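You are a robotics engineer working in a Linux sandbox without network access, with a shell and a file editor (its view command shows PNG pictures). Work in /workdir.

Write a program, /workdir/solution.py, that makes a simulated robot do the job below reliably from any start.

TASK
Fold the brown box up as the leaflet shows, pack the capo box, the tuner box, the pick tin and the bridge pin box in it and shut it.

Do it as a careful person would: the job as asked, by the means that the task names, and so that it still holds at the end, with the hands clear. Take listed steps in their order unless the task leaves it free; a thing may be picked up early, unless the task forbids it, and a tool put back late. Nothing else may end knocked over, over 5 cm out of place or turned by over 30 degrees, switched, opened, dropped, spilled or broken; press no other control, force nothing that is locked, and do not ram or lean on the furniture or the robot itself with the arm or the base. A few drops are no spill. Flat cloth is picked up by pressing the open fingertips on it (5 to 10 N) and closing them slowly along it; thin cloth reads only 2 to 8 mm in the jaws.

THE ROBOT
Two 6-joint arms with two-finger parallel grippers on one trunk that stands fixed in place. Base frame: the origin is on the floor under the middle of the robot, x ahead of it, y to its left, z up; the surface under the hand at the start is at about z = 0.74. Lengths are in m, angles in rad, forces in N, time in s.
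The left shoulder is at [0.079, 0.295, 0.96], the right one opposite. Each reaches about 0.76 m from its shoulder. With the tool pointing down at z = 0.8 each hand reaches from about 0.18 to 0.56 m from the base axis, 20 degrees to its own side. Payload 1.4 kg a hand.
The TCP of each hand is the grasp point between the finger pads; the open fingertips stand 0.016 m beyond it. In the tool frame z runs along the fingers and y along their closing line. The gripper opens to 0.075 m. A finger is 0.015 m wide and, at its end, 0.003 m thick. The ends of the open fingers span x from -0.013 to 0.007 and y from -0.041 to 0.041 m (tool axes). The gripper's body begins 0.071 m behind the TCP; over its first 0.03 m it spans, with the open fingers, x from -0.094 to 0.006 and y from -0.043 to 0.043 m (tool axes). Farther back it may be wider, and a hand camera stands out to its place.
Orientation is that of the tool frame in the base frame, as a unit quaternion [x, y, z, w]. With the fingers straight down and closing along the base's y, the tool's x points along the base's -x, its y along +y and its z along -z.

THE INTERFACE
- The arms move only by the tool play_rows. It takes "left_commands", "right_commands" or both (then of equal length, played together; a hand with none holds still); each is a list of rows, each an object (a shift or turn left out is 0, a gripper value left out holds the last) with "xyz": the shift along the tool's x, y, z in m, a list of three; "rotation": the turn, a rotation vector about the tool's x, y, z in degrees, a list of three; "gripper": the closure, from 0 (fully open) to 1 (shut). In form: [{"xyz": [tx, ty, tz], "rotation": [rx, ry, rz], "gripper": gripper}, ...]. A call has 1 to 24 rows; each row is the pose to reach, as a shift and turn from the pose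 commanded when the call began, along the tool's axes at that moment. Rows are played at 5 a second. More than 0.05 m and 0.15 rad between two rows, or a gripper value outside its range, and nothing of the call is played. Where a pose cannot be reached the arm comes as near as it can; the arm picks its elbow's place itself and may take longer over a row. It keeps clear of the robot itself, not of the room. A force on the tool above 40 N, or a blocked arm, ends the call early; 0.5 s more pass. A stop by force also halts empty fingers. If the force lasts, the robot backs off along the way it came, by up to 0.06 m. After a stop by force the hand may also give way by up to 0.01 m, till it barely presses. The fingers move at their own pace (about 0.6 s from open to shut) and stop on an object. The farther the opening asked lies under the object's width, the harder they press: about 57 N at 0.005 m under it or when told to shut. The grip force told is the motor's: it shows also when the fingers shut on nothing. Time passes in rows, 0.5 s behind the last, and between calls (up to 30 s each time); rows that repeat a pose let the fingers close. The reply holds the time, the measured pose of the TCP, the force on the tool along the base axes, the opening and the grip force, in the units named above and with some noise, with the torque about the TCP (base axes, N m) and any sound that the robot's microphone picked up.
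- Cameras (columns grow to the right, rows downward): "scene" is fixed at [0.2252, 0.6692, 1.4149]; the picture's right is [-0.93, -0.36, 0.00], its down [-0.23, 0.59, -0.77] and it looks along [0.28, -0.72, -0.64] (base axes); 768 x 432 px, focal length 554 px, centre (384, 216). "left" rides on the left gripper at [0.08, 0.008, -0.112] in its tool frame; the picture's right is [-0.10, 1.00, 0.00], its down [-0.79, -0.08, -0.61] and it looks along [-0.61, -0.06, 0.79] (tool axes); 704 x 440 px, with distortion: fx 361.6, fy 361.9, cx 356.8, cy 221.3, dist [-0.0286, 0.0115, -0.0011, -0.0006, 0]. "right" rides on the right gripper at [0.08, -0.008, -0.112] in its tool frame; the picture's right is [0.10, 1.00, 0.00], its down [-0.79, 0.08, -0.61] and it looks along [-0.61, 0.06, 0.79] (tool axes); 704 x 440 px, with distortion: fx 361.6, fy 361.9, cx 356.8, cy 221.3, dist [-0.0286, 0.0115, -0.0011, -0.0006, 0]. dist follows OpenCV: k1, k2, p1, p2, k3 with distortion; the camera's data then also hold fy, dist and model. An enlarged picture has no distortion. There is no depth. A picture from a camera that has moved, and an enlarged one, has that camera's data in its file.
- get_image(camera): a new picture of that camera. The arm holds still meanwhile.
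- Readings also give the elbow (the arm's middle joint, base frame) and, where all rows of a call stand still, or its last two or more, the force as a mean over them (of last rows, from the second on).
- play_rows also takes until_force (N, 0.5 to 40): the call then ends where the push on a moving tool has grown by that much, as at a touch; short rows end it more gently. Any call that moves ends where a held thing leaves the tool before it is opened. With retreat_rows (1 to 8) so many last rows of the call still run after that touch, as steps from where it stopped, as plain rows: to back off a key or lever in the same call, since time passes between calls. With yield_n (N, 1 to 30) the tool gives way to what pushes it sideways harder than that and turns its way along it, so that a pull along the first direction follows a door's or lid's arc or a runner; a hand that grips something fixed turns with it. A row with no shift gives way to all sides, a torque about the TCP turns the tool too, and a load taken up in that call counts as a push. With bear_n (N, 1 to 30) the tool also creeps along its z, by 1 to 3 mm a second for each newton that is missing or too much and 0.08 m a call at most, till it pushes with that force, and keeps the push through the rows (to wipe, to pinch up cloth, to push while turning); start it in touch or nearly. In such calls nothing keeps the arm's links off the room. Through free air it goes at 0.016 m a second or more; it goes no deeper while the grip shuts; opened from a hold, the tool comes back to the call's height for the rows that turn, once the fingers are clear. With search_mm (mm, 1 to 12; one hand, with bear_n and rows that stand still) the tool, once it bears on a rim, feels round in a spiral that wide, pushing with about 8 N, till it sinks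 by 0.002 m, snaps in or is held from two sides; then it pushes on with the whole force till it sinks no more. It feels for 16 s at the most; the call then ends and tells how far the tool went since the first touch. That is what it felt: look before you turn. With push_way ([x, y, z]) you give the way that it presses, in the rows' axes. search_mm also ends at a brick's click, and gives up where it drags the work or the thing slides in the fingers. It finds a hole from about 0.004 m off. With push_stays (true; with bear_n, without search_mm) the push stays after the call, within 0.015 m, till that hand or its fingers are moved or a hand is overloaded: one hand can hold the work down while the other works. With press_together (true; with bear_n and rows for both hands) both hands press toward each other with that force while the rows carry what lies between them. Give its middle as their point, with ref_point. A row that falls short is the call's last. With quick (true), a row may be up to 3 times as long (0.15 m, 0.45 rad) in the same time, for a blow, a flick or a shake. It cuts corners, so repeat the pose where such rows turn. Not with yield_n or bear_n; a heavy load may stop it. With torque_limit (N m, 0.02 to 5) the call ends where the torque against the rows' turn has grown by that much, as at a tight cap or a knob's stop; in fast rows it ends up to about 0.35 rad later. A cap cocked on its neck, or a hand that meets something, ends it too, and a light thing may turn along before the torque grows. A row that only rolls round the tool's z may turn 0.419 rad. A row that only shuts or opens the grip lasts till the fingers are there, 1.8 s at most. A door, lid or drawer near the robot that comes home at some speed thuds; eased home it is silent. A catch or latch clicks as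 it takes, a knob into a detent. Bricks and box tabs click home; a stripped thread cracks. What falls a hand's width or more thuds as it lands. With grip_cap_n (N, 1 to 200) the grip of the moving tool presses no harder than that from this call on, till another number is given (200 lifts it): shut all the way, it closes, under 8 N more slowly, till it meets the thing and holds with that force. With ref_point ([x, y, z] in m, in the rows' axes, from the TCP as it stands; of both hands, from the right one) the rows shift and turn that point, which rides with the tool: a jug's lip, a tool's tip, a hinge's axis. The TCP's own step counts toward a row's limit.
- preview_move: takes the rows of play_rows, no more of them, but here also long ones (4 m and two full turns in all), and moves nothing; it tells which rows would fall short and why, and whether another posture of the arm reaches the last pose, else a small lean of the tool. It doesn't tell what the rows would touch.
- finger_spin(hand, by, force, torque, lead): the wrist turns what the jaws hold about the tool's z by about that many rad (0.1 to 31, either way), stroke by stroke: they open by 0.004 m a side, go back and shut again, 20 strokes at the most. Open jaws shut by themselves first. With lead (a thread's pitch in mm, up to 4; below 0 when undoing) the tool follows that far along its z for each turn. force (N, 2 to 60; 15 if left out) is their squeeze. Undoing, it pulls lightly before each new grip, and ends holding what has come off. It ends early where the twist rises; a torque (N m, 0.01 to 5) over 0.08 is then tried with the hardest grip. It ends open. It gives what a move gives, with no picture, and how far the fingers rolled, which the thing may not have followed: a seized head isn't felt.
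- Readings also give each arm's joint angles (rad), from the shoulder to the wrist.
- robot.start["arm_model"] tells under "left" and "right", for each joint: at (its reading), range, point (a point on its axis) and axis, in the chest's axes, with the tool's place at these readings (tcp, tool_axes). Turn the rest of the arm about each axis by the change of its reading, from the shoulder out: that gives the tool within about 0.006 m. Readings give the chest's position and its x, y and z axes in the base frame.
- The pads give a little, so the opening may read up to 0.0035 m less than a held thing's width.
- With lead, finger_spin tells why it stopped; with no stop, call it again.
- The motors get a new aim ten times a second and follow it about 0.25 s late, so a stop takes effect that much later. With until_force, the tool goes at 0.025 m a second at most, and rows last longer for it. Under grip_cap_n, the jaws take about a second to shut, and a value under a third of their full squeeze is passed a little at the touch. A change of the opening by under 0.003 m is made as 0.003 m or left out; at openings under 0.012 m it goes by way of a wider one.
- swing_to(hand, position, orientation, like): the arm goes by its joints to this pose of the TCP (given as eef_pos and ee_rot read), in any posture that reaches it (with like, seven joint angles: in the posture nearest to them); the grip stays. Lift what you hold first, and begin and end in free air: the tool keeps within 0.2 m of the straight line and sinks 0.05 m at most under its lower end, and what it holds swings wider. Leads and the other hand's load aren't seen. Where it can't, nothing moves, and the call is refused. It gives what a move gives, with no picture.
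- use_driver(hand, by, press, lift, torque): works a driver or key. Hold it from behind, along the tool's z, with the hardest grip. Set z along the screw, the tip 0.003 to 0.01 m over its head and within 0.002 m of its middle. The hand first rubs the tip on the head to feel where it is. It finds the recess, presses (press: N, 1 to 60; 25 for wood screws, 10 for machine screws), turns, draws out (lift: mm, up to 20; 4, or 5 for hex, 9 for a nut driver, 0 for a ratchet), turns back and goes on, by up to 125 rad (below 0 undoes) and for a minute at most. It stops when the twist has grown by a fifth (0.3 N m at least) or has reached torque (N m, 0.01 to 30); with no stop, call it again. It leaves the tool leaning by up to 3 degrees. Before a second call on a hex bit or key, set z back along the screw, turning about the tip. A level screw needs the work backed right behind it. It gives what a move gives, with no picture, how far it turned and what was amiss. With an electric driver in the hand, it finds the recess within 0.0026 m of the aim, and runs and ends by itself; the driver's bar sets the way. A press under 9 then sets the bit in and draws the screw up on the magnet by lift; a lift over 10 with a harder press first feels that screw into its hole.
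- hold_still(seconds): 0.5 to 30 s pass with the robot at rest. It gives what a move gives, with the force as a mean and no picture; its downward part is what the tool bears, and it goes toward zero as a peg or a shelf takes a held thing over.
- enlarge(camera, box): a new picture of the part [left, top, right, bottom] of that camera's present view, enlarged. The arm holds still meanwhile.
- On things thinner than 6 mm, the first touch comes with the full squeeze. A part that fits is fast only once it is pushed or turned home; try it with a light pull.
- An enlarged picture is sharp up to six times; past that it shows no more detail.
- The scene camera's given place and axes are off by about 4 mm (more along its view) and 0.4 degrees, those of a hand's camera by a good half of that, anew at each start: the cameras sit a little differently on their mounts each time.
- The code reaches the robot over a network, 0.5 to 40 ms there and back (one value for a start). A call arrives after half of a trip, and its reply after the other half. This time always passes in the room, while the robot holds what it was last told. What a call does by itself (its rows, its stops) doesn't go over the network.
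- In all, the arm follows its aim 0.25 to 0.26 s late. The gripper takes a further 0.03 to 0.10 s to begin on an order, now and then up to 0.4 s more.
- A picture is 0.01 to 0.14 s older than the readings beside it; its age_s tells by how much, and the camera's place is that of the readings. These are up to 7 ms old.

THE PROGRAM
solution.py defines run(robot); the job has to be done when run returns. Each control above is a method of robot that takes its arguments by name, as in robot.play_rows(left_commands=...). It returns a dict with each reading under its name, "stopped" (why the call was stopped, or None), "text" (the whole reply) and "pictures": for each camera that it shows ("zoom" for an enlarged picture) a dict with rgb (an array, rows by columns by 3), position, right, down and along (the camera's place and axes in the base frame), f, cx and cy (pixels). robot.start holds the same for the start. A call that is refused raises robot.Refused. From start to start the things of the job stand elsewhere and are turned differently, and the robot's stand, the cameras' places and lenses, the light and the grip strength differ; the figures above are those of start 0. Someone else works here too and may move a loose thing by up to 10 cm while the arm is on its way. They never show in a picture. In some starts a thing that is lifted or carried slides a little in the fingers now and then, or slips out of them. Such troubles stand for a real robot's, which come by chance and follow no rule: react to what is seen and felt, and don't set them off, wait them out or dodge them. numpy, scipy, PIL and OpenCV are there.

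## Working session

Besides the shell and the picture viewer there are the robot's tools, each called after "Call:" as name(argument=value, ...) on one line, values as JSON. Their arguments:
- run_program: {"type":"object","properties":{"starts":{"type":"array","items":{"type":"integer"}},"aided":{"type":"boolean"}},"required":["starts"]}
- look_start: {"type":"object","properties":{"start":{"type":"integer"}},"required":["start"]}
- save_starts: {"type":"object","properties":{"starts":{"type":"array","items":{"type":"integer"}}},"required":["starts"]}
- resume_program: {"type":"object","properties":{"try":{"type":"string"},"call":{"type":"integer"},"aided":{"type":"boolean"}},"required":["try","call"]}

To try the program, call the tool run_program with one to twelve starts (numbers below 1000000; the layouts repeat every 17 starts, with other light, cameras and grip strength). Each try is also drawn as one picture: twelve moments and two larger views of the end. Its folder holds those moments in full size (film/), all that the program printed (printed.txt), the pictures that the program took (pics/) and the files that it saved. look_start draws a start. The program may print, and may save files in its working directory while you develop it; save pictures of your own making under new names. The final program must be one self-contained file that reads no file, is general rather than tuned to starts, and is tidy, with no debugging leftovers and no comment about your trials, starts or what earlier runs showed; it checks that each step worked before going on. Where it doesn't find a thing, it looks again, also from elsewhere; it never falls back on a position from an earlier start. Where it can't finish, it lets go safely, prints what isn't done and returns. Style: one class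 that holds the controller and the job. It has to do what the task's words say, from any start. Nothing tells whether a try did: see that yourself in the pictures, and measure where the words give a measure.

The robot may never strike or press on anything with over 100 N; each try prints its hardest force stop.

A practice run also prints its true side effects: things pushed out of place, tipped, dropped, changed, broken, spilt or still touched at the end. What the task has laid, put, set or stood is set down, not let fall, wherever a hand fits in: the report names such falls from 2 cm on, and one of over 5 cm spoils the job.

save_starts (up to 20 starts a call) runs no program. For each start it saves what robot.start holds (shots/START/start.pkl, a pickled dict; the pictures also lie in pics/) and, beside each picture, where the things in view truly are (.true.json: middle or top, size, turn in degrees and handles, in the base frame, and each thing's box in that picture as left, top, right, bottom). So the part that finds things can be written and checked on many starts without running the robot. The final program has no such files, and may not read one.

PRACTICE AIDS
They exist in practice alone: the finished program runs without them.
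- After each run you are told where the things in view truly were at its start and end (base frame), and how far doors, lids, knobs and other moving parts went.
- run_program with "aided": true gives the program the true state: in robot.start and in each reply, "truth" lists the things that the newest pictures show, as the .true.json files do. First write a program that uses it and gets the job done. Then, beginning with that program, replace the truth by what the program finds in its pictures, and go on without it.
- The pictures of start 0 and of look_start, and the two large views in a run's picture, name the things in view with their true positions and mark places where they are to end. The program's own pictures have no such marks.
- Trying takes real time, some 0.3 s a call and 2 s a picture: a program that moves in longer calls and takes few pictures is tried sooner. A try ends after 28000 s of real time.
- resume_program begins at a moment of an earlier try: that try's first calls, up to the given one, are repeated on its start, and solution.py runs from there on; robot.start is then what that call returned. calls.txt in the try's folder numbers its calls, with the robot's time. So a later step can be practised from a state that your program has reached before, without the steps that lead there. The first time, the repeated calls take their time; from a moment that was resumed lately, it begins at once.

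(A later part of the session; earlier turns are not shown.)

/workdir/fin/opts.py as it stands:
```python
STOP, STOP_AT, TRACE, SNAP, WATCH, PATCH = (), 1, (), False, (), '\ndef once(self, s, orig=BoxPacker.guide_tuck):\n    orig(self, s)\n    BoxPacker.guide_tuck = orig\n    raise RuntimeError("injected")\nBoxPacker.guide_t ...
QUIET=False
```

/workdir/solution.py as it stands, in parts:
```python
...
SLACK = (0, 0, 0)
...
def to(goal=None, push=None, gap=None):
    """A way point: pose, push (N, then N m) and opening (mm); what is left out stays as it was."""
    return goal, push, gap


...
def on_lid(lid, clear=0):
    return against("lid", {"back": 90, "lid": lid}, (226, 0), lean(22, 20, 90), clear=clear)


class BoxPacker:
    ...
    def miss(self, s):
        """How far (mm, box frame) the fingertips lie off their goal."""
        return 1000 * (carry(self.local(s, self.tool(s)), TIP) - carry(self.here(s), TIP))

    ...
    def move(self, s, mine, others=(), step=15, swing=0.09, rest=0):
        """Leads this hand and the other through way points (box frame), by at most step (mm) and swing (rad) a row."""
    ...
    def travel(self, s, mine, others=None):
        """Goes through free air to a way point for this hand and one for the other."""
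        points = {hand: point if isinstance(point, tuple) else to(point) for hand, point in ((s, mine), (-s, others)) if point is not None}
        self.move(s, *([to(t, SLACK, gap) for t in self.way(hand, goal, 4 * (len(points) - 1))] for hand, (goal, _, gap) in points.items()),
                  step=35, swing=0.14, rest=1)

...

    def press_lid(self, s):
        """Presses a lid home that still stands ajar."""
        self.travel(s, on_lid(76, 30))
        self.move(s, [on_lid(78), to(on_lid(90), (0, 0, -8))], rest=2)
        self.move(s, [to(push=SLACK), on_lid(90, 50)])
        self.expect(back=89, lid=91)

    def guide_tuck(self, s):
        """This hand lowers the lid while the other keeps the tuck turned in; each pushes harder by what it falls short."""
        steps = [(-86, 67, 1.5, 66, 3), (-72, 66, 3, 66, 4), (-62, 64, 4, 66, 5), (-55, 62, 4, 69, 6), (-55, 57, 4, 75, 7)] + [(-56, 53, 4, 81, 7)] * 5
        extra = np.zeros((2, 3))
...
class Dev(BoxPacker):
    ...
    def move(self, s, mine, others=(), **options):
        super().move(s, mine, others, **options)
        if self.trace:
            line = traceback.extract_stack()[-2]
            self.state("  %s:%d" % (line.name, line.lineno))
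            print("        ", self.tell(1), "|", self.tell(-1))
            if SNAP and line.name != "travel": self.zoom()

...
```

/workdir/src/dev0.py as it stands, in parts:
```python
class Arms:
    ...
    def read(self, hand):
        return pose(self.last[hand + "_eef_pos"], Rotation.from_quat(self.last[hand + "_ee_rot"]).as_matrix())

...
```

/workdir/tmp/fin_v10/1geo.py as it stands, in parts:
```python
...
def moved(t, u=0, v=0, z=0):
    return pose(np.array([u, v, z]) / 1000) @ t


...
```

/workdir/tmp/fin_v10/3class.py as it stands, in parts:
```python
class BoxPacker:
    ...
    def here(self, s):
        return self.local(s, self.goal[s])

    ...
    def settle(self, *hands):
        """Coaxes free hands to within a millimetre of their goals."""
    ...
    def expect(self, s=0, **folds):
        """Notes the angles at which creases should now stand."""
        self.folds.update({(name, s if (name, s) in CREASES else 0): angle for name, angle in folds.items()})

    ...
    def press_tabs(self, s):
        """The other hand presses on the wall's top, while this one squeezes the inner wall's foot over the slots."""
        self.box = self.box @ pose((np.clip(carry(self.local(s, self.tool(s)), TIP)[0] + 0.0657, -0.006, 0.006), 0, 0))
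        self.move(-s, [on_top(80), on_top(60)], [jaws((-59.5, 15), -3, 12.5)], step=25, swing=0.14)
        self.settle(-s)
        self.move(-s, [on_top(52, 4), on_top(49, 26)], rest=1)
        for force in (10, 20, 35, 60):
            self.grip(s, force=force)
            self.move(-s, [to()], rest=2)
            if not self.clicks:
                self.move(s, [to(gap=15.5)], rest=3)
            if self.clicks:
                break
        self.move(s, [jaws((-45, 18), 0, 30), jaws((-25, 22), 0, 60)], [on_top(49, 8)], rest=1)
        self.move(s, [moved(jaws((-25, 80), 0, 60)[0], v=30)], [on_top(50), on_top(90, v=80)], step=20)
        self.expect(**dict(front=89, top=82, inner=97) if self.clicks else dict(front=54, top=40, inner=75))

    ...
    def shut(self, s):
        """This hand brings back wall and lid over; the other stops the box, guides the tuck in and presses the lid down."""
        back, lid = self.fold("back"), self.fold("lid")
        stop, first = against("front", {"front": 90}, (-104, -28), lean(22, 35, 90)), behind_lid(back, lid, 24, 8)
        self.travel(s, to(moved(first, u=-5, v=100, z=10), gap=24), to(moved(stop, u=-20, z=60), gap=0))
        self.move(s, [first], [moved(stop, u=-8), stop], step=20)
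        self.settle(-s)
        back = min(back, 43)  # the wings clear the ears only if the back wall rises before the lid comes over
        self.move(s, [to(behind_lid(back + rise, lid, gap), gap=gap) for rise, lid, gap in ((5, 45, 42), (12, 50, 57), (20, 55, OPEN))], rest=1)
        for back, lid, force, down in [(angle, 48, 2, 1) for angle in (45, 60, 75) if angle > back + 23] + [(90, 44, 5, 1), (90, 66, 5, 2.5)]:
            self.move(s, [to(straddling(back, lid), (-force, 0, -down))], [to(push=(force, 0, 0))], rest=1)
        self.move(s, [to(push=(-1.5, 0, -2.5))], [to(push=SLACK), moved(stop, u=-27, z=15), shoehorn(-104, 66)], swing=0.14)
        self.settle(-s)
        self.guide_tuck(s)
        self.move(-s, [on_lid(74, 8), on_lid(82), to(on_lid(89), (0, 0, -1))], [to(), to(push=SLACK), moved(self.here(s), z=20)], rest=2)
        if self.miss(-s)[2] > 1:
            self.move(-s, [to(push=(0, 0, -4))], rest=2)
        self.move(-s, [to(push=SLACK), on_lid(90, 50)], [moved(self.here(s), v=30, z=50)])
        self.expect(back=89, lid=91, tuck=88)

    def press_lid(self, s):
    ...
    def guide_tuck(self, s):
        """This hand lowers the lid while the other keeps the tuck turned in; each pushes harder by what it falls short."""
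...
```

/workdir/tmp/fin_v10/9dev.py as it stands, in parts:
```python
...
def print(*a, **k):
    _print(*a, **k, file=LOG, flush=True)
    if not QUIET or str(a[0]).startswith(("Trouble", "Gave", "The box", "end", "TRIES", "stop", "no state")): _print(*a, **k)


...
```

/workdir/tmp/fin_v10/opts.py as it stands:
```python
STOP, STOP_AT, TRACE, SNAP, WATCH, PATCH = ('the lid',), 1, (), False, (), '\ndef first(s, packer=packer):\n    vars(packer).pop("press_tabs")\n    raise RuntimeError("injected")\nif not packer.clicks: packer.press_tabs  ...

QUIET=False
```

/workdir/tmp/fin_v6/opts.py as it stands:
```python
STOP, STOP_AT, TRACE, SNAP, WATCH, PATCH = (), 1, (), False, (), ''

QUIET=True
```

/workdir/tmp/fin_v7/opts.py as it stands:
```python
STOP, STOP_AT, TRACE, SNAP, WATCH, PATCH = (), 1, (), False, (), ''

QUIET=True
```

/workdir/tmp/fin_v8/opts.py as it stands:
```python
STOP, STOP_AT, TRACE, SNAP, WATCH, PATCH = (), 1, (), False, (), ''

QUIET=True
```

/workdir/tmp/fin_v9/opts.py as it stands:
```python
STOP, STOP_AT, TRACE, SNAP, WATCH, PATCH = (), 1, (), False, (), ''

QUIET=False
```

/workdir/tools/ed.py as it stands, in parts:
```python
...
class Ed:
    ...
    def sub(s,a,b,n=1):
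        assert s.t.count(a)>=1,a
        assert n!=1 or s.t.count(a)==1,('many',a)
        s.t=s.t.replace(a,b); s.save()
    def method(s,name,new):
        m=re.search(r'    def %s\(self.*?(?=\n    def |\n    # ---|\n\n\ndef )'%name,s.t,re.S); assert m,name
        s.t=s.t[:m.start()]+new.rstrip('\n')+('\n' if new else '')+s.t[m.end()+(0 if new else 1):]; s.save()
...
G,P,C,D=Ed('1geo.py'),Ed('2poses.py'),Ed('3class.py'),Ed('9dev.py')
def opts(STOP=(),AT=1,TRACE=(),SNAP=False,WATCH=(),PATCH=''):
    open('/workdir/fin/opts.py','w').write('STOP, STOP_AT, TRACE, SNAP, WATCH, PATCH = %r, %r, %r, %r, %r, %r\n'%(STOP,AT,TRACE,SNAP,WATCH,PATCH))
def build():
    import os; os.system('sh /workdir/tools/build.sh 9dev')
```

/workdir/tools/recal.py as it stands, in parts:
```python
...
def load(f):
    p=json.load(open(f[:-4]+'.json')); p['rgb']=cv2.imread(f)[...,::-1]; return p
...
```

View /workdir/tmp/d1.png

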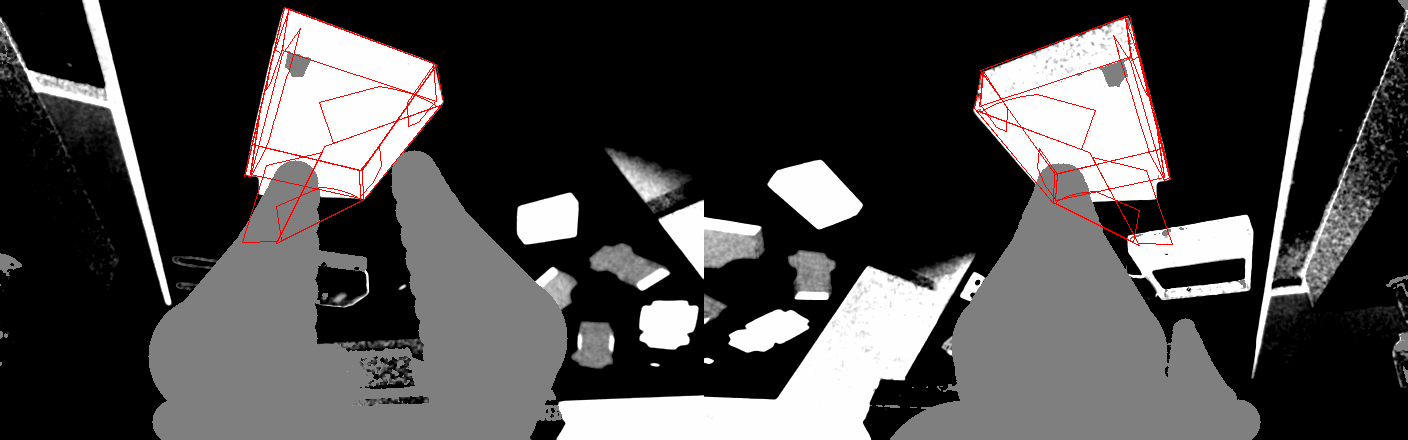

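```bash
cd /workdir && python3 - <<'E'
import sys; sys.path.insert(0,'/workdir/tools')
from ed import *
C.sub('''        self.settle(-s)
        self.guide_tuck(s)
''','''        self.settle(-s)
        self.expect(back=89, lid=91, tuck=88)
        self.guide_tuck(s)
''')
C.sub('''[moved(self.here(s), v=30, z=50)])
        self.expect(back=89, lid=91, tuck=88)
''','''[moved(self.here(s), v=30, z=50)])
''')
build()
E
```

```text
(no output)
```

Call:
resume_program(try="166_start131", call=399, aided=true)

```text
start 131: the program ran to its end; ended at 718 s after 44 calls; force stops 0; side effects: none; picture: runs/171_start131/film.png
truly, at the start (base frame, m): brown box middle [0.356, -0.105, 0.741], turned -104.0 degrees; capo box middle [0.281, 0.127, 0.749], turned 48.0 degrees; brown box inside top [0.357, -0.106, 0.743], turned -104.0 degrees; tuner box middle [0.546, -0.325, 0.749], turned -154.0 degrees; pick tin middle [0.37, 0.141, 0.748], turned 20.0 degrees; bridge pin box middle [0.361, -0.372, 0.748], turned -145.0 degrees; brown box left front ear middle [0.292, 0.024, 0.741], turned to -0.0 degrees (shut 90.0, open 0.0); brown box right back ear middle [0.417, -0.234, 0.741], turned to 0.0 degrees (shut 90.0, open 0.0); brown box right side middle [0.328, -0.211, 0.741], turned to 0.0 degrees (shut 90.0, open 0.0); brown box wall top middle [0.242, -0.076, 0.741], turned to -0.0 degrees (shut 90.0, open 0.0); brown box front wall middle [0.267, -0.082, 0.741], turned to -0.0 degrees (shut 90.0, open 0.0); brown box left side middle [0.383, 0.0, 0.741], turned to 0.0 degrees (shut 90.0, open 0.0); brown box inner wall middle [0.217, -0.07, 0.741], turned to 0.0 degrees (shut 90.0, open 0.0); brown box right lid wing middle [0.506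, -0.246, 0.741], turned to 0.0 degrees (shut 90.0, open 0.0); brown box back wall middle [0.445, -0.128, 0.741], turned to -0.0 degrees (shut 90.0, open 0.0); brown box right front ear middle [0.237, -0.187, 0.741], turned to -0.0 degrees (shut 90.0, open 0.0)
truly, at the end (base frame, m): brown box middle [0.4, -0.041, 0.741], turned -90.0 degrees; brown box right side middle [0.399, -0.128, 0.764], turned to 89.7 degrees (shut 90.0, open 0.0); brown box right lid wing middle [0.404, -0.124, 0.766], turned to 87.6 degrees (shut 90.0, open 0.0); brown box left side middle [0.4, 0.045, 0.764], turned to 89.8 degrees (shut 90.0, open 0.0); brown box left lid wing middle [0.405, 0.041, 0.766], turned to 88.4 degrees (shut 90.0, open 0.0); brown box right front ear middle [0.333, -0.099, 0.764], turned to 89.6 degrees (shut 90.0, open 0.0); brown box left front ear middle [0.334, 0.017, 0.764], turned to 89.6 degrees (shut 90.0, open 0.0); brown box wall top middle [0.333, -0.041, 0.787], turned to 83.3 degrees (shut 90.0, open 0.0); brown box lid middle [0.407, -0.041, 0.783], turned to 95.6 degrees (shut 90.0, open 0.0); brown box inner wall middle [0.337, -0.041, 0.765], turned to 95.7 degrees (shut 90.0, open 0.0); brown box front wall middle [0.33, -0.041, 0.764], turned to 89.4 degrees (shut 90.0, open 0.0); brown box lid flap middle [0.342, -0.041, 0.762], turned to 84.0 degrees (shut 90.0, open 0.0); brown box back wall middle [0.47, -0.042, 0.764], turned to 87.4 degrees (shut 90.0, open 0.0); fret brush middle [0.492, 0.267, 0.76], turned -6.0 degrees; graphite bottle middle [0.562, 0.247, 0.769], turned -90.0 degrees; power plug middle [0.41, -0.441, 0.746], turned -90.0 degrees
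truly, parts that move: brown box left front ear turns from 90 (shut) to 0 (open) degrees: -0 at the start, -0 to 90 on the way, 89.6 at the end; brown box right back ear turns from 90 (shut) to 0 (open) degrees: 0 at the start, 0 to 89.3 on the way, 89.3 at the end; brown box right side turns from 90 (shut) to 0 (open) degrees: 0 at the start, 0 to 89.7 on the way, 89.7 at the end; brown box wall top turns from 90 (shut) to 0 (open) degrees: -0 at the start, -0 to 84.4 on the way, 83.3 at the end; brown box front wall turns from 90 (shut) to 0 (open) degrees: -0 at the start, -0 to 90.5 on the way, 89.4 at the end; brown box left side turns from 90 (shut) to 0 (open) degrees: 0 at the start, 0 to 89.8 on the way, 89.8 at the end; brown box inner wall turns from 90 (shut) to 0 (open) degrees: 0 at the start, 0 to 95.7 on the way, 95.7 at the end; brown box right lid wing turns from 90 (shut) to 0 (open) degrees: 0 at the start, 0 to 87.7 on the way, 87.6 at the end
state 170_start131/state_399_659.60.pkl
  look[399] t=662 box 399 -33 -1 off -4 8 1 top=74(84) back=41 lid=40 662/681
== shutting the lid +1
Trouble with shutting the lid: injected
  look[434] t=708 box 396 -34 1 off -4 7 1 top=71(84) back=88 lid=83 tuck=90 Lwing=92(88) Rwing=96(88) 664/675
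== pressing the lid home -1
  look[440] t=718 box 396 -33 1 off -4 8 1 top=71(83) back=89 lid=92(96) 675/679
The box is folded, packed and shut.
end c443 t=718 box 400 -41 z741 yaw 0 tilt 0 Rside=90 Rwing=88 Lside=90 Lwing=88 Rfear=90 Lfear=90 top=83 lid=96 inner=96 front=89 tuck=84 back=87
TRIES {} troubles ('shutting the lid',)
```

```bash
cd /workdir && python3 - <<'E'
import sys; sys.path.insert(0,'/workdir/tools')
from ed import *
C.method('press_lid','''    def press_lid(self, s):
        """Presses a lid home that still stands ajar, no harder than it needs."""
        self.travel(s, on_lid(76, 30))
        self.move(s, [on_lid(78)])
        for force in (1, 4, 8):
            if self.miss(s)[2] > 1 or force == 1:
                self.move(s, [to(on_lid(89), (0, 0, -force))], rest=2)
        self.move(s, [to(push=SLACK), on_lid(90, 50)])
        self.expect(back=89, lid=91)
'''.replace('''        self.move(s, [on_lid(78)])
        for force in (1, 4, 8):
            if self.miss(s)[2] > 1 or force == 1:
                self.move(s, [to(on_lid(89), (0, 0, -force))], rest=2)
''','''        self.move(s, [on_lid(78), to(on_lid(89), (0, 0, -1))], rest=2)
        for force in (4, 8):
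            if self.miss(s)[2] > 1:
                self.move(s, [to(push=(0, 0, -force))], rest=2)
'''))
opts(); open('/workdir/fin/opts.py','a').write('QUIET=False\n')
build()
E
grep -n -A10 "def press_lid" solution.py
```

```text
1294:    def press_lid(self, s):
1295-        """Presses a lid home that still stands ajar, no harder than it needs."""
1296-        self.travel(s, on_lid(76, 30))
1297-        self.move(s, [on_lid(78), to(on_lid(89), (0, 0, -1))], rest=2)
1298-        for force in (4, 8):
1299-            if self.miss(s)[2] > 1:
1300-                self.move(s, [to(push=(0, 0, -force))], rest=2)
1301-        self.move(s, [to(push=SLACK), on_lid(90, 50)])
1302-        self.expect(back=89, lid=91)
1303-
1304-    def guide_tuck(self, s):
```

Call:
resume_program(try="171_start131", call=434, aided=true)

```text
start 131: the program ran to its end; ended at 717 s after 9 calls; force stops 0; side effects: none; picture: runs/172_start131/film.png
truly, at the start (base frame, m): brown box middle [0.356, -0.105, 0.741], turned -104.0 degrees; capo box middle [0.281, 0.127, 0.749], turned 48.0 degrees; brown box inside top [0.357, -0.106, 0.743], turned -104.0 degrees; tuner box middle [0.546, -0.325, 0.749], turned -154.0 degrees; pick tin middle [0.37, 0.141, 0.748], turned 20.0 degrees; bridge pin box middle [0.361, -0.372, 0.748], turned -145.0 degrees; brown box left front ear middle [0.292, 0.024, 0.741], turned to -0.0 degrees (shut 90.0, open 0.0); brown box right back ear middle [0.417, -0.234, 0.741], turned to 0.0 degrees (shut 90.0, open 0.0); brown box right side middle [0.328, -0.211, 0.741], turned to 0.0 degrees (shut 90.0, open 0.0); brown box wall top middle [0.242, -0.076, 0.741], turned to -0.0 degrees (shut 90.0, open 0.0); brown box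 front wall middle [0.267, -0.082, 0.741], turned to -0.0 degrees (shut 90.0, open 0.0); brown box left side middle [0.383, 0.0, 0.741], turned to 0.0 degrees (shut 90.0, open 0.0); brown box inner wall middle [0.217, -0.07, 0.741], turned to 0.0 degrees (shut 90.0, open 0.0); brown box right lid wing middle [0.506, -0.246, 0.741], turned to 0.0 degrees (shut 90.0, open 0.0); brown box back wall middle [0.445, -0.128, 0.741], turned to -0.0 degrees (shut 90.0, open 0.0); brown box right front ear middle [0.237, -0.187, 0.741], turned to -0.0 degrees (shut 90.0, open 0.0)
truly, at the end (base frame, m): brown box middle [0.4, -0.041, 0.741], turned -90.0 degrees; brown box right lid wing middle [0.403, -0.124, 0.771], turned to 87.6 degrees (shut 90.0, open 0.0); brown box left lid wing middle [0.404, 0.041, 0.771], turned to 88.4 degrees (shut 90.0, open 0.0); brown box right side middle [0.399, -0.128, 0.764], turned to 89.6 degrees (shut 90.0, open 0.0); brown box left side middle [0.4, 0.045, 0.764], turned to 89.8 degrees (shut 90.0, open 0.0); brown box right front ear middle [0.333, -0.099, 0.764], turned to 89.6 degrees (shut 90.0, open 0.0); brown box left front ear middle [0.334, 0.017, 0.764], turned to 89.6 degrees (shut 90.0, open 0.0); brown box wall top middle [0.334, -0.041, 0.787], turned to 83.9 degrees (shut 90.0, open 0.0); brown box lid middle [0.407, -0.041, 0.787], turned to 92.0 degrees (shut 90.0, open 0.0); brown box lid flap middle [0.342, -0.041, 0.77], turned to 87.4 degrees (shut 90.0, open 0.0); brown box inner wall middle [0.337, -0.041, 0.765], turned to 95.1 degrees (shut 90.0, open 0.0); brown box front wall middle [0.33, -0.041, 0.764], turned to 89.4 degrees (shut 90.0, open 0.0); brown box back wall middle [0.47, -0.042, 0.764], turned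 to 87.1 degrees (shut 90.0, open 0.0); fret brush middle [0.492, 0.267, 0.76], turned -6.0 degrees; graphite bottle middle [0.562, 0.247, 0.769], turned -90.0 degrees; power plug middle [0.41, -0.441, 0.746], turned -90.0 degrees
truly, parts that move: brown box left front ear turns from 90 (shut) to 0 (open) degrees: -0 at the start, -0 to 90 on the way, 89.6 at the end; brown box right back ear turns from 90 (shut) to 0 (open) degrees: 0 at the start, 0 to 89.3 on the way, 89.3 at the end; brown box right side turns from 90 (shut) to 0 (open) degrees: 0 at the start, 0 to 89.6 on the way, 89.6 at the end; brown box wall top turns from 90 (shut) to 0 (open) degrees: -0 at the start, -0 to 84.4 on the way, 83.9 at the end; brown box front wall turns from 90 (shut) to 0 (open) degrees: -0 at the start, -0 to 90.5 on the way, 89.4 at the end; brown box left side turns from 90 (shut) to 0 (open) degrees: 0 at the start, 0 to 89.8 on the way, 89.8 at the end; brown box inner wall turns from 90 (shut) to 0 (open) degrees: 0 at the start, 0 to 95.1 on the way, 95.1 at the end; brown box right lid wing turns from 90 (shut) to 0 (open) degrees: 0 at the start, 0 to 87.6 on the way, 87.6 at the end
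state 171_start131/state_434_706.10.pkl
  look[434] t=708 box 396 -34 0 off -4 7 0 top=71(84) back=88 lid=83 tuck=89(91) Lwing=92(88) Rwing=96(88) 657/666
== pressing the lid home -1
  look[440] t=717 box 397 -33 1 off -3 8 1 top=71(84) back=89(87) lid=91 680/682
The box is folded, packed and shut.
end c443 t=717 box 400 -41 z741 yaw 0 tilt 0 Rwing=88 Lwing=88 Rside=90 Lside=90 Rfear=90 Lfear=90 top=84 lid=92 tuck=87 inner=95 front=89 back=87
TRIES {} troubles ('shutting the lid',)
```

```bash
cd /workdir && python3 - <<'E'
import sys; sys.path.insert(0,'/workdir/tools')
from ed import *
opts(STOP=['placing the tray','the lid'],PATCH='''
def once(self, s, orig=BoxPacker.press_tabs):
    BoxPacker.press_tabs = orig
    raise RuntimeError("injected")
BoxPacker.press_tabs = once
''')
open('/workdir/fin/opts.py','a').write('QUIET=False\n')
build()
E
```

```text
(no output)
```

Call:
resume_program(try="166_start131", call=140, aided=true)

```text
start 131: the program crashed; ended at 286 s after 0 calls; force stops 0; side effects: none; picture: runs/173_start131/film.png
truly, at the start (base frame, m): brown box middle [0.356, -0.105, 0.741], turned -104.0 degrees; capo box middle [0.281, 0.127, 0.749], turned 48.0 degrees; brown box inside top [0.357, -0.106, 0.743], turned -104.0 degrees; tuner box middle [0.546, -0.325, 0.749], turned -154.0 degrees; pick tin middle [0.37, 0.141, 0.748], turned 20.0 degrees; bridge pin box middle [0.361, -0.372, 0.748], turned -145.0 degrees; brown box left front ear middle [0.292, 0.024, 0.741], turned to -0.0 degrees (shut 90.0, open 0.0); brown box right back ear middle [0.417, -0.234, 0.741], turned to 0.0 degrees (shut 90.0, open 0.0); brown box right side middle [0.328, -0.211, 0.741], turned to 0.0 degrees (shut 90.0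, open 0.0); brown box wall top middle [0.242, -0.076, 0.741], turned to -0.0 degrees (shut 90.0, open 0.0); brown box front wall middle [0.267, -0.082, 0.741], turned to -0.0 degrees (shut 90.0, open 0.0); brown box left side middle [0.383, 0.0, 0.741], turned to 0.0 degrees (shut 90.0, open 0.0); brown box inner wall middle [0.217, -0.07, 0.741], turned to 0.0 degrees (shut 90.0, open 0.0); brown box right lid wing middle [0.506, -0.246, 0.741], turned to 0.0 degrees (shut 90.0, open 0.0); brown box back wall middle [0.445, -0.128, 0.741], turned to -0.0 degrees (shut 90.0, open 0.0); brown box right front ear middle [0.237, -0.187, 0.741], turned to -0.0 degrees (shut 90.0, open 0.0)
truly, at the end (base frame, m): brown box middle [0.41, -0.042, 0.741], turned -96.0 degrees; capo box middle [0.281, 0.127, 0.749], turned 48.0 degrees; brown box inside top [0.412, -0.042, 0.743], turned -96.0 degrees; tuner box middle [0.546, -0.325, 0.749], turned -154.0 degrees; pick tin middle [0.37, 0.141, 0.748], turned 20.0 degrees; brown box right side middle [0.401, -0.129, 0.764], turned to 88.2 degrees (shut 90.0, open 0.0); brown box right back ear middle [0.471, -0.111, 0.765], turned to 85.8 degrees (shut 90.0, open 0.0); brown box right front ear middle [0.335, -0.094, 0.765], turned to 81.7 degrees (shut 90.0, open 0.0); brown box left front ear middle [0.348, 0.023, 0.765], turned to 84.4 degrees (shut 90.0, open 0.0); brown box inner wall middle [0.297, -0.03, 0.789], turned to 59.2 degrees (shut 90.0, open 0.0); brown box wall top middle [0.3, -0.031, 0.765], turned to 1.2 degrees (shut 90.0, open 0.0); brown box back wall middle [0.501, -0.051, 0.748], turned to 15.9 degrees (shut 90.0, open 0.0); brown box front wall middle [0.322, -0.033, 0.753], turned to 29.4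 degrees (shut 90.0, open 0.0); brown box left side middle [0.419, 0.044, 0.764], turned to 88.6 degrees (shut 90.0, open 0.0); brown box right lid wing middle [0.576, -0.159, 0.773], turned to 1.3 degrees (shut 90.0, open 0.0); brown box left back ear middle [0.483, 0.012, 0.765], turned to 87.2 degrees (shut 90.0, open 0.0)
truly, parts that move: brown box left front ear turns from 90 (shut) to 0 (open) degrees: -0 at the start, -0 to 84.4 on the way, 84.4 at the end; brown box right back ear turns from 90 (shut) to 0 (open) degrees: 0 at the start, 0 to 85.8 on the way, 85.8 at the end; brown box right side turns from 90 (shut) to 0 (open) degrees: 0 at the start, 0 to 88.2 on the way, 88.2 at the end; brown box wall top turns from 90 (shut) to 0 (open) degrees: -0 at the start, -0 to 1.2 on the way, 1.2 at the end; brown box front wall turns from 90 (shut) to 0 (open) degrees: -0 at the start, -0 to 29.4 on the way, 29.4 at the end; brown box left side turns from 90 (shut) to 0 (open) degrees: 0 at the start, 0 to 88.6 on the way, 88.6 at the end; brown box inner wall turns from 90 (shut) to 0 (open) degrees: 0 at the start, 0 to 59.2 on the way, 59.2 at the end; brown box right lid wing turns from 90 (shut) to 0 (open) degrees: 0 at the start, 0 to 1.3 on the way, 1.3 at the end
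Traceback (most recent call last):
  File "solution.py", line 1786, in run
    keep = pickle.load(open(f, "rb"))
EOFError: Ran out of input
```

```bash
cd /workdir && find runs -name 'state_*.pkl' -size -1k -print -delete; python3 - <<'E'
import glob,pickle,os
for f in glob.glob('/workdir/runs/16[89]*/state_*.pkl'):
    try: pickle.load(open(f,'rb'))
    except Exception as e: print('bad',f); os.remove(f)
E
```

```text
runs/168_start131/state_140_286.50.pkl
```

Call:
resume_program(try="166_start131", call=140, aided=true)

```text
start 131: the program ran to its end; ended at 385 s after 63 calls; force stops 0; side effects: none; picture: runs/174_start131/film.png
truly, at the start (base frame, m): brown box middle [0.356, -0.105, 0.741], turned -104.0 degrees; capo box middle [0.281, 0.127, 0.749], turned 48.0 degrees; brown box inside top [0.357, -0.106, 0.743], turned -104.0 degrees; tuner box middle [0.546, -0.325, 0.749], turned -154.0 degrees; pick tin middle [0.37, 0.141, 0.748], turned 20.0 degrees; bridge pin box middle [0.361, -0.372, 0.748], turned -145.0 degrees; brown box left front ear middle [0.292, 0.024, 0.741], turned to -0.0 degrees (shut 90.0, open 0.0); brown box right back ear middle [0.417, -0.234, 0.741], turned to 0.0 degrees (shut 90.0, open 0.0); brown box right side middle [0.328, -0.211, 0.741], turned to 0.0 degrees (shut 90.0, open 0.0); brown box wall top middle [0.242, -0.076, 0.741], turned to -0.0 degrees (shut 90.0, open 0.0); brown box front wall middle [0.267, -0.082, 0.741], turned to -0.0 degrees (shut 90.0, open 0.0); brown box left side middle [0.383, 0.0, 0.741], turned to 0.0 degrees (shut 90.0, open 0.0); brown box inner wall middle [0.217, -0.07, 0.741], turned to 0.0 degrees (shut 90.0, open 0.0); brown box right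 lid wing middle [0.506, -0.246, 0.741], turned to 0.0 degrees (shut 90.0, open 0.0); brown box back wall middle [0.445, -0.128, 0.741], turned to -0.0 degrees (shut 90.0, open 0.0); brown box right front ear middle [0.237, -0.187, 0.741], turned to -0.0 degrees (shut 90.0, open 0.0)
truly, at the end (base frame, m): brown box middle [0.421, -0.013, 0.741], turned -101.0 degrees; capo box middle [0.281, 0.127, 0.749], turned 48.0 degrees; brown box inside top [0.423, -0.013, 0.743], turned -101.0 degrees; tuner box middle [0.546, -0.325, 0.749], turned -154.0 degrees; pick tin middle [0.37, 0.141, 0.748], turned 20.0 degrees; bridge pin box middle [0.361, -0.372, 0.748], turned -145.0 degrees; brown box left front ear middle [0.367, 0.057, 0.764], turned to 89.6 degrees (shut 90.0, open 0.0); brown box left side middle [0.437, 0.073, 0.764], turned to 89.7 degrees (shut 90.0, open 0.0); brown box right side middle [0.405, -0.098, 0.764], turned to 88.9 degrees (shut 90.0, open 0.0); brown box wall top middle [0.357, 0.0, 0.787], turned to 81.1 degrees (shut 90.0, open 0.0); brown box inner wall middle [0.36, -0.001, 0.765], turned to 97.8 degrees (shut 90.0, open 0.0); brown box front wall middle [0.353, 0.0, 0.764], turned to 89.4 degrees (shut 90.0, open 0.0); brown box right back ear middle [0.477, -0.086, 0.764], turned to 85.7 degrees (shut 90.0, open 0.0); brown box left back ear middle [0.499, 0.035, 0.764], turned to 86.9 degrees (shut 90.0, open 0.0); fret brush middle [0.492, 0.267, 0.76], turned -6.0 degrees; brown box right lid wing middle [0.579, -0.143, 0.764], turned to 1.2 degrees (shut 90.0, open 0.0)
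truly, parts that move: brown box left front ear turns from 90 (shut) to 0 (open) degrees: -0 at the start, -0 to 90.5 on the way, 89.6 at the end; brown box right back ear turns from 90 (shut) to 0 (open) degrees: 0 at the start, 0 to 85.8 on the way, 85.7 at the end; brown box right side turns from 90 (shut) to 0 (open) degrees: 0 at the start, 0 to 90.1 on the way, 88.9 at the end; brown box wall top turns from 90 (shut) to 0 (open) degrees: -0 at the start, -0 to 81.2 on the way, 81.1 at the end; brown box front wall turns from 90 (shut) to 0 (open) degrees: -0 at the start, -0 to 90.7 on the way, 89.4 at the end; brown box left side turns from 90 (shut) to 0 (open) degrees: 0 at the start, 0 to 89.8 on the way, 89.7 at the end; brown box inner wall turns from 90 (shut) to 0 (open) degrees: 0 at the start, 0 to 133.1 on the way, 97.8 at the end; brown box right lid wing turns from 90 (shut) to 0 (open) degrees: 0 at the start, 0 to 1.3 on the way, 1.2 at the end
state 166_start131/state_140_286.50.pkl
  look[140] t=290 box 406 -34 -5 off -4 8 1 front=28 top=11(1) inner=54(59) back=11 Lside=94(89) Rside=94(88) 541/675
== the front wall +1
   >> call 157 t=313.3 stopped: stopped in row 3 (left hand): the held thing left the tool; the commanded pose is now the measured one
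Trouble with the front wall: injected
  look[168] t=335 box 394 -7 -9 off -5 9 2 front=53 top=29 inner=81(75) 532/640
== the front wall +1
   >> call 198 t=376.6 heard: click, click
  look[200] t=385 box 416 -5 -9 off -5 8 2 front=92(89) top=97(81) inner=93(98) 611/747
stop before placing the tray
end c203 t=385 box 421 -13 z741 yaw -11 tilt 0 Lfear=90 Lside=90 Rside=89 top=81 inner=98 front=89 Rbear=86 Lbear=87
TRIES {'the front wall': 2} troubles ('the front wall',)
```

```bash
cd /workdir && python3 - <<'E'
import sys; sys.path.insert(0,'/workdir/tools')
from ed import *
opts(); open('/workdir/fin/opts.py','a').write('QUIET=True\n')
E
sh tools/build.sh && cp solution.py tmp/final_a.py && python3 - <<'E'
import ast,re,collections
src=open('/workdir/solution.py').read(); t=ast.parse(src)
used=collections.Counter()
for n in ast.walk(t):
    if isinstance(n,ast.Name) and isinstance(n.ctx,ast.Load): used[n.id]+=1
    if isinstance(n,ast.Attribute) and isinstance(n.ctx,ast.Load): used[n.attr]+=1
    if isinstance(n,ast.Constant) and isinstance(n.value,str): used[n.value]+=1
for n in ast.walk(t):
    if isinstance(n,ast.FunctionDef):
        if not used[n.name]: print('unused def',n.name)
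        loads={m.id for m in ast.walk(n) if isinstance(m,ast.Name) and isinstance(m.ctx,ast.Load)}
        for a in n.args.args:
            if a.arg not in loads and a.arg!='self': print('unused arg',n.name,a.arg)
        for m in ast.walk(n):
            if isinstance(m,ast.Name) and isinstance(m.ctx,ast.Store) and m.id not in loads and m.id!='_': print('unused local',n.name,m.id)
    if isinstance(n,ast.Attribute) and isinstance(n.ctx,ast.Store) and not used[n.attr]: print('unused attr',n.attr)
for n in t.body:
    if isinstance(n,ast.Assign):
        for m in ast.walk(n):
            if isinstance(m,ast.Name) and isinstance(m.ctx,ast.Store) and not used[m.id]: print('unused const',m.id)
print(len(src.splitlines()),'lines; longest',max(map(len,src.splitlines())))
print(re.findall(r'.*(?:open\(|truth|pickle|print\().*',src))
E
```

```text
unused def __init__
unused const _
unused const _
1603 lines; longest 158
['            print(f"Trouble with {name}: {trouble}")', '            print("The box is folded, packed and shut.")', '            print(f"Gave up: {trouble}. Not done:", ", ".join(step[0] for stage in self.stages for step in getattr(self, stage)() if not step[1]))']
```

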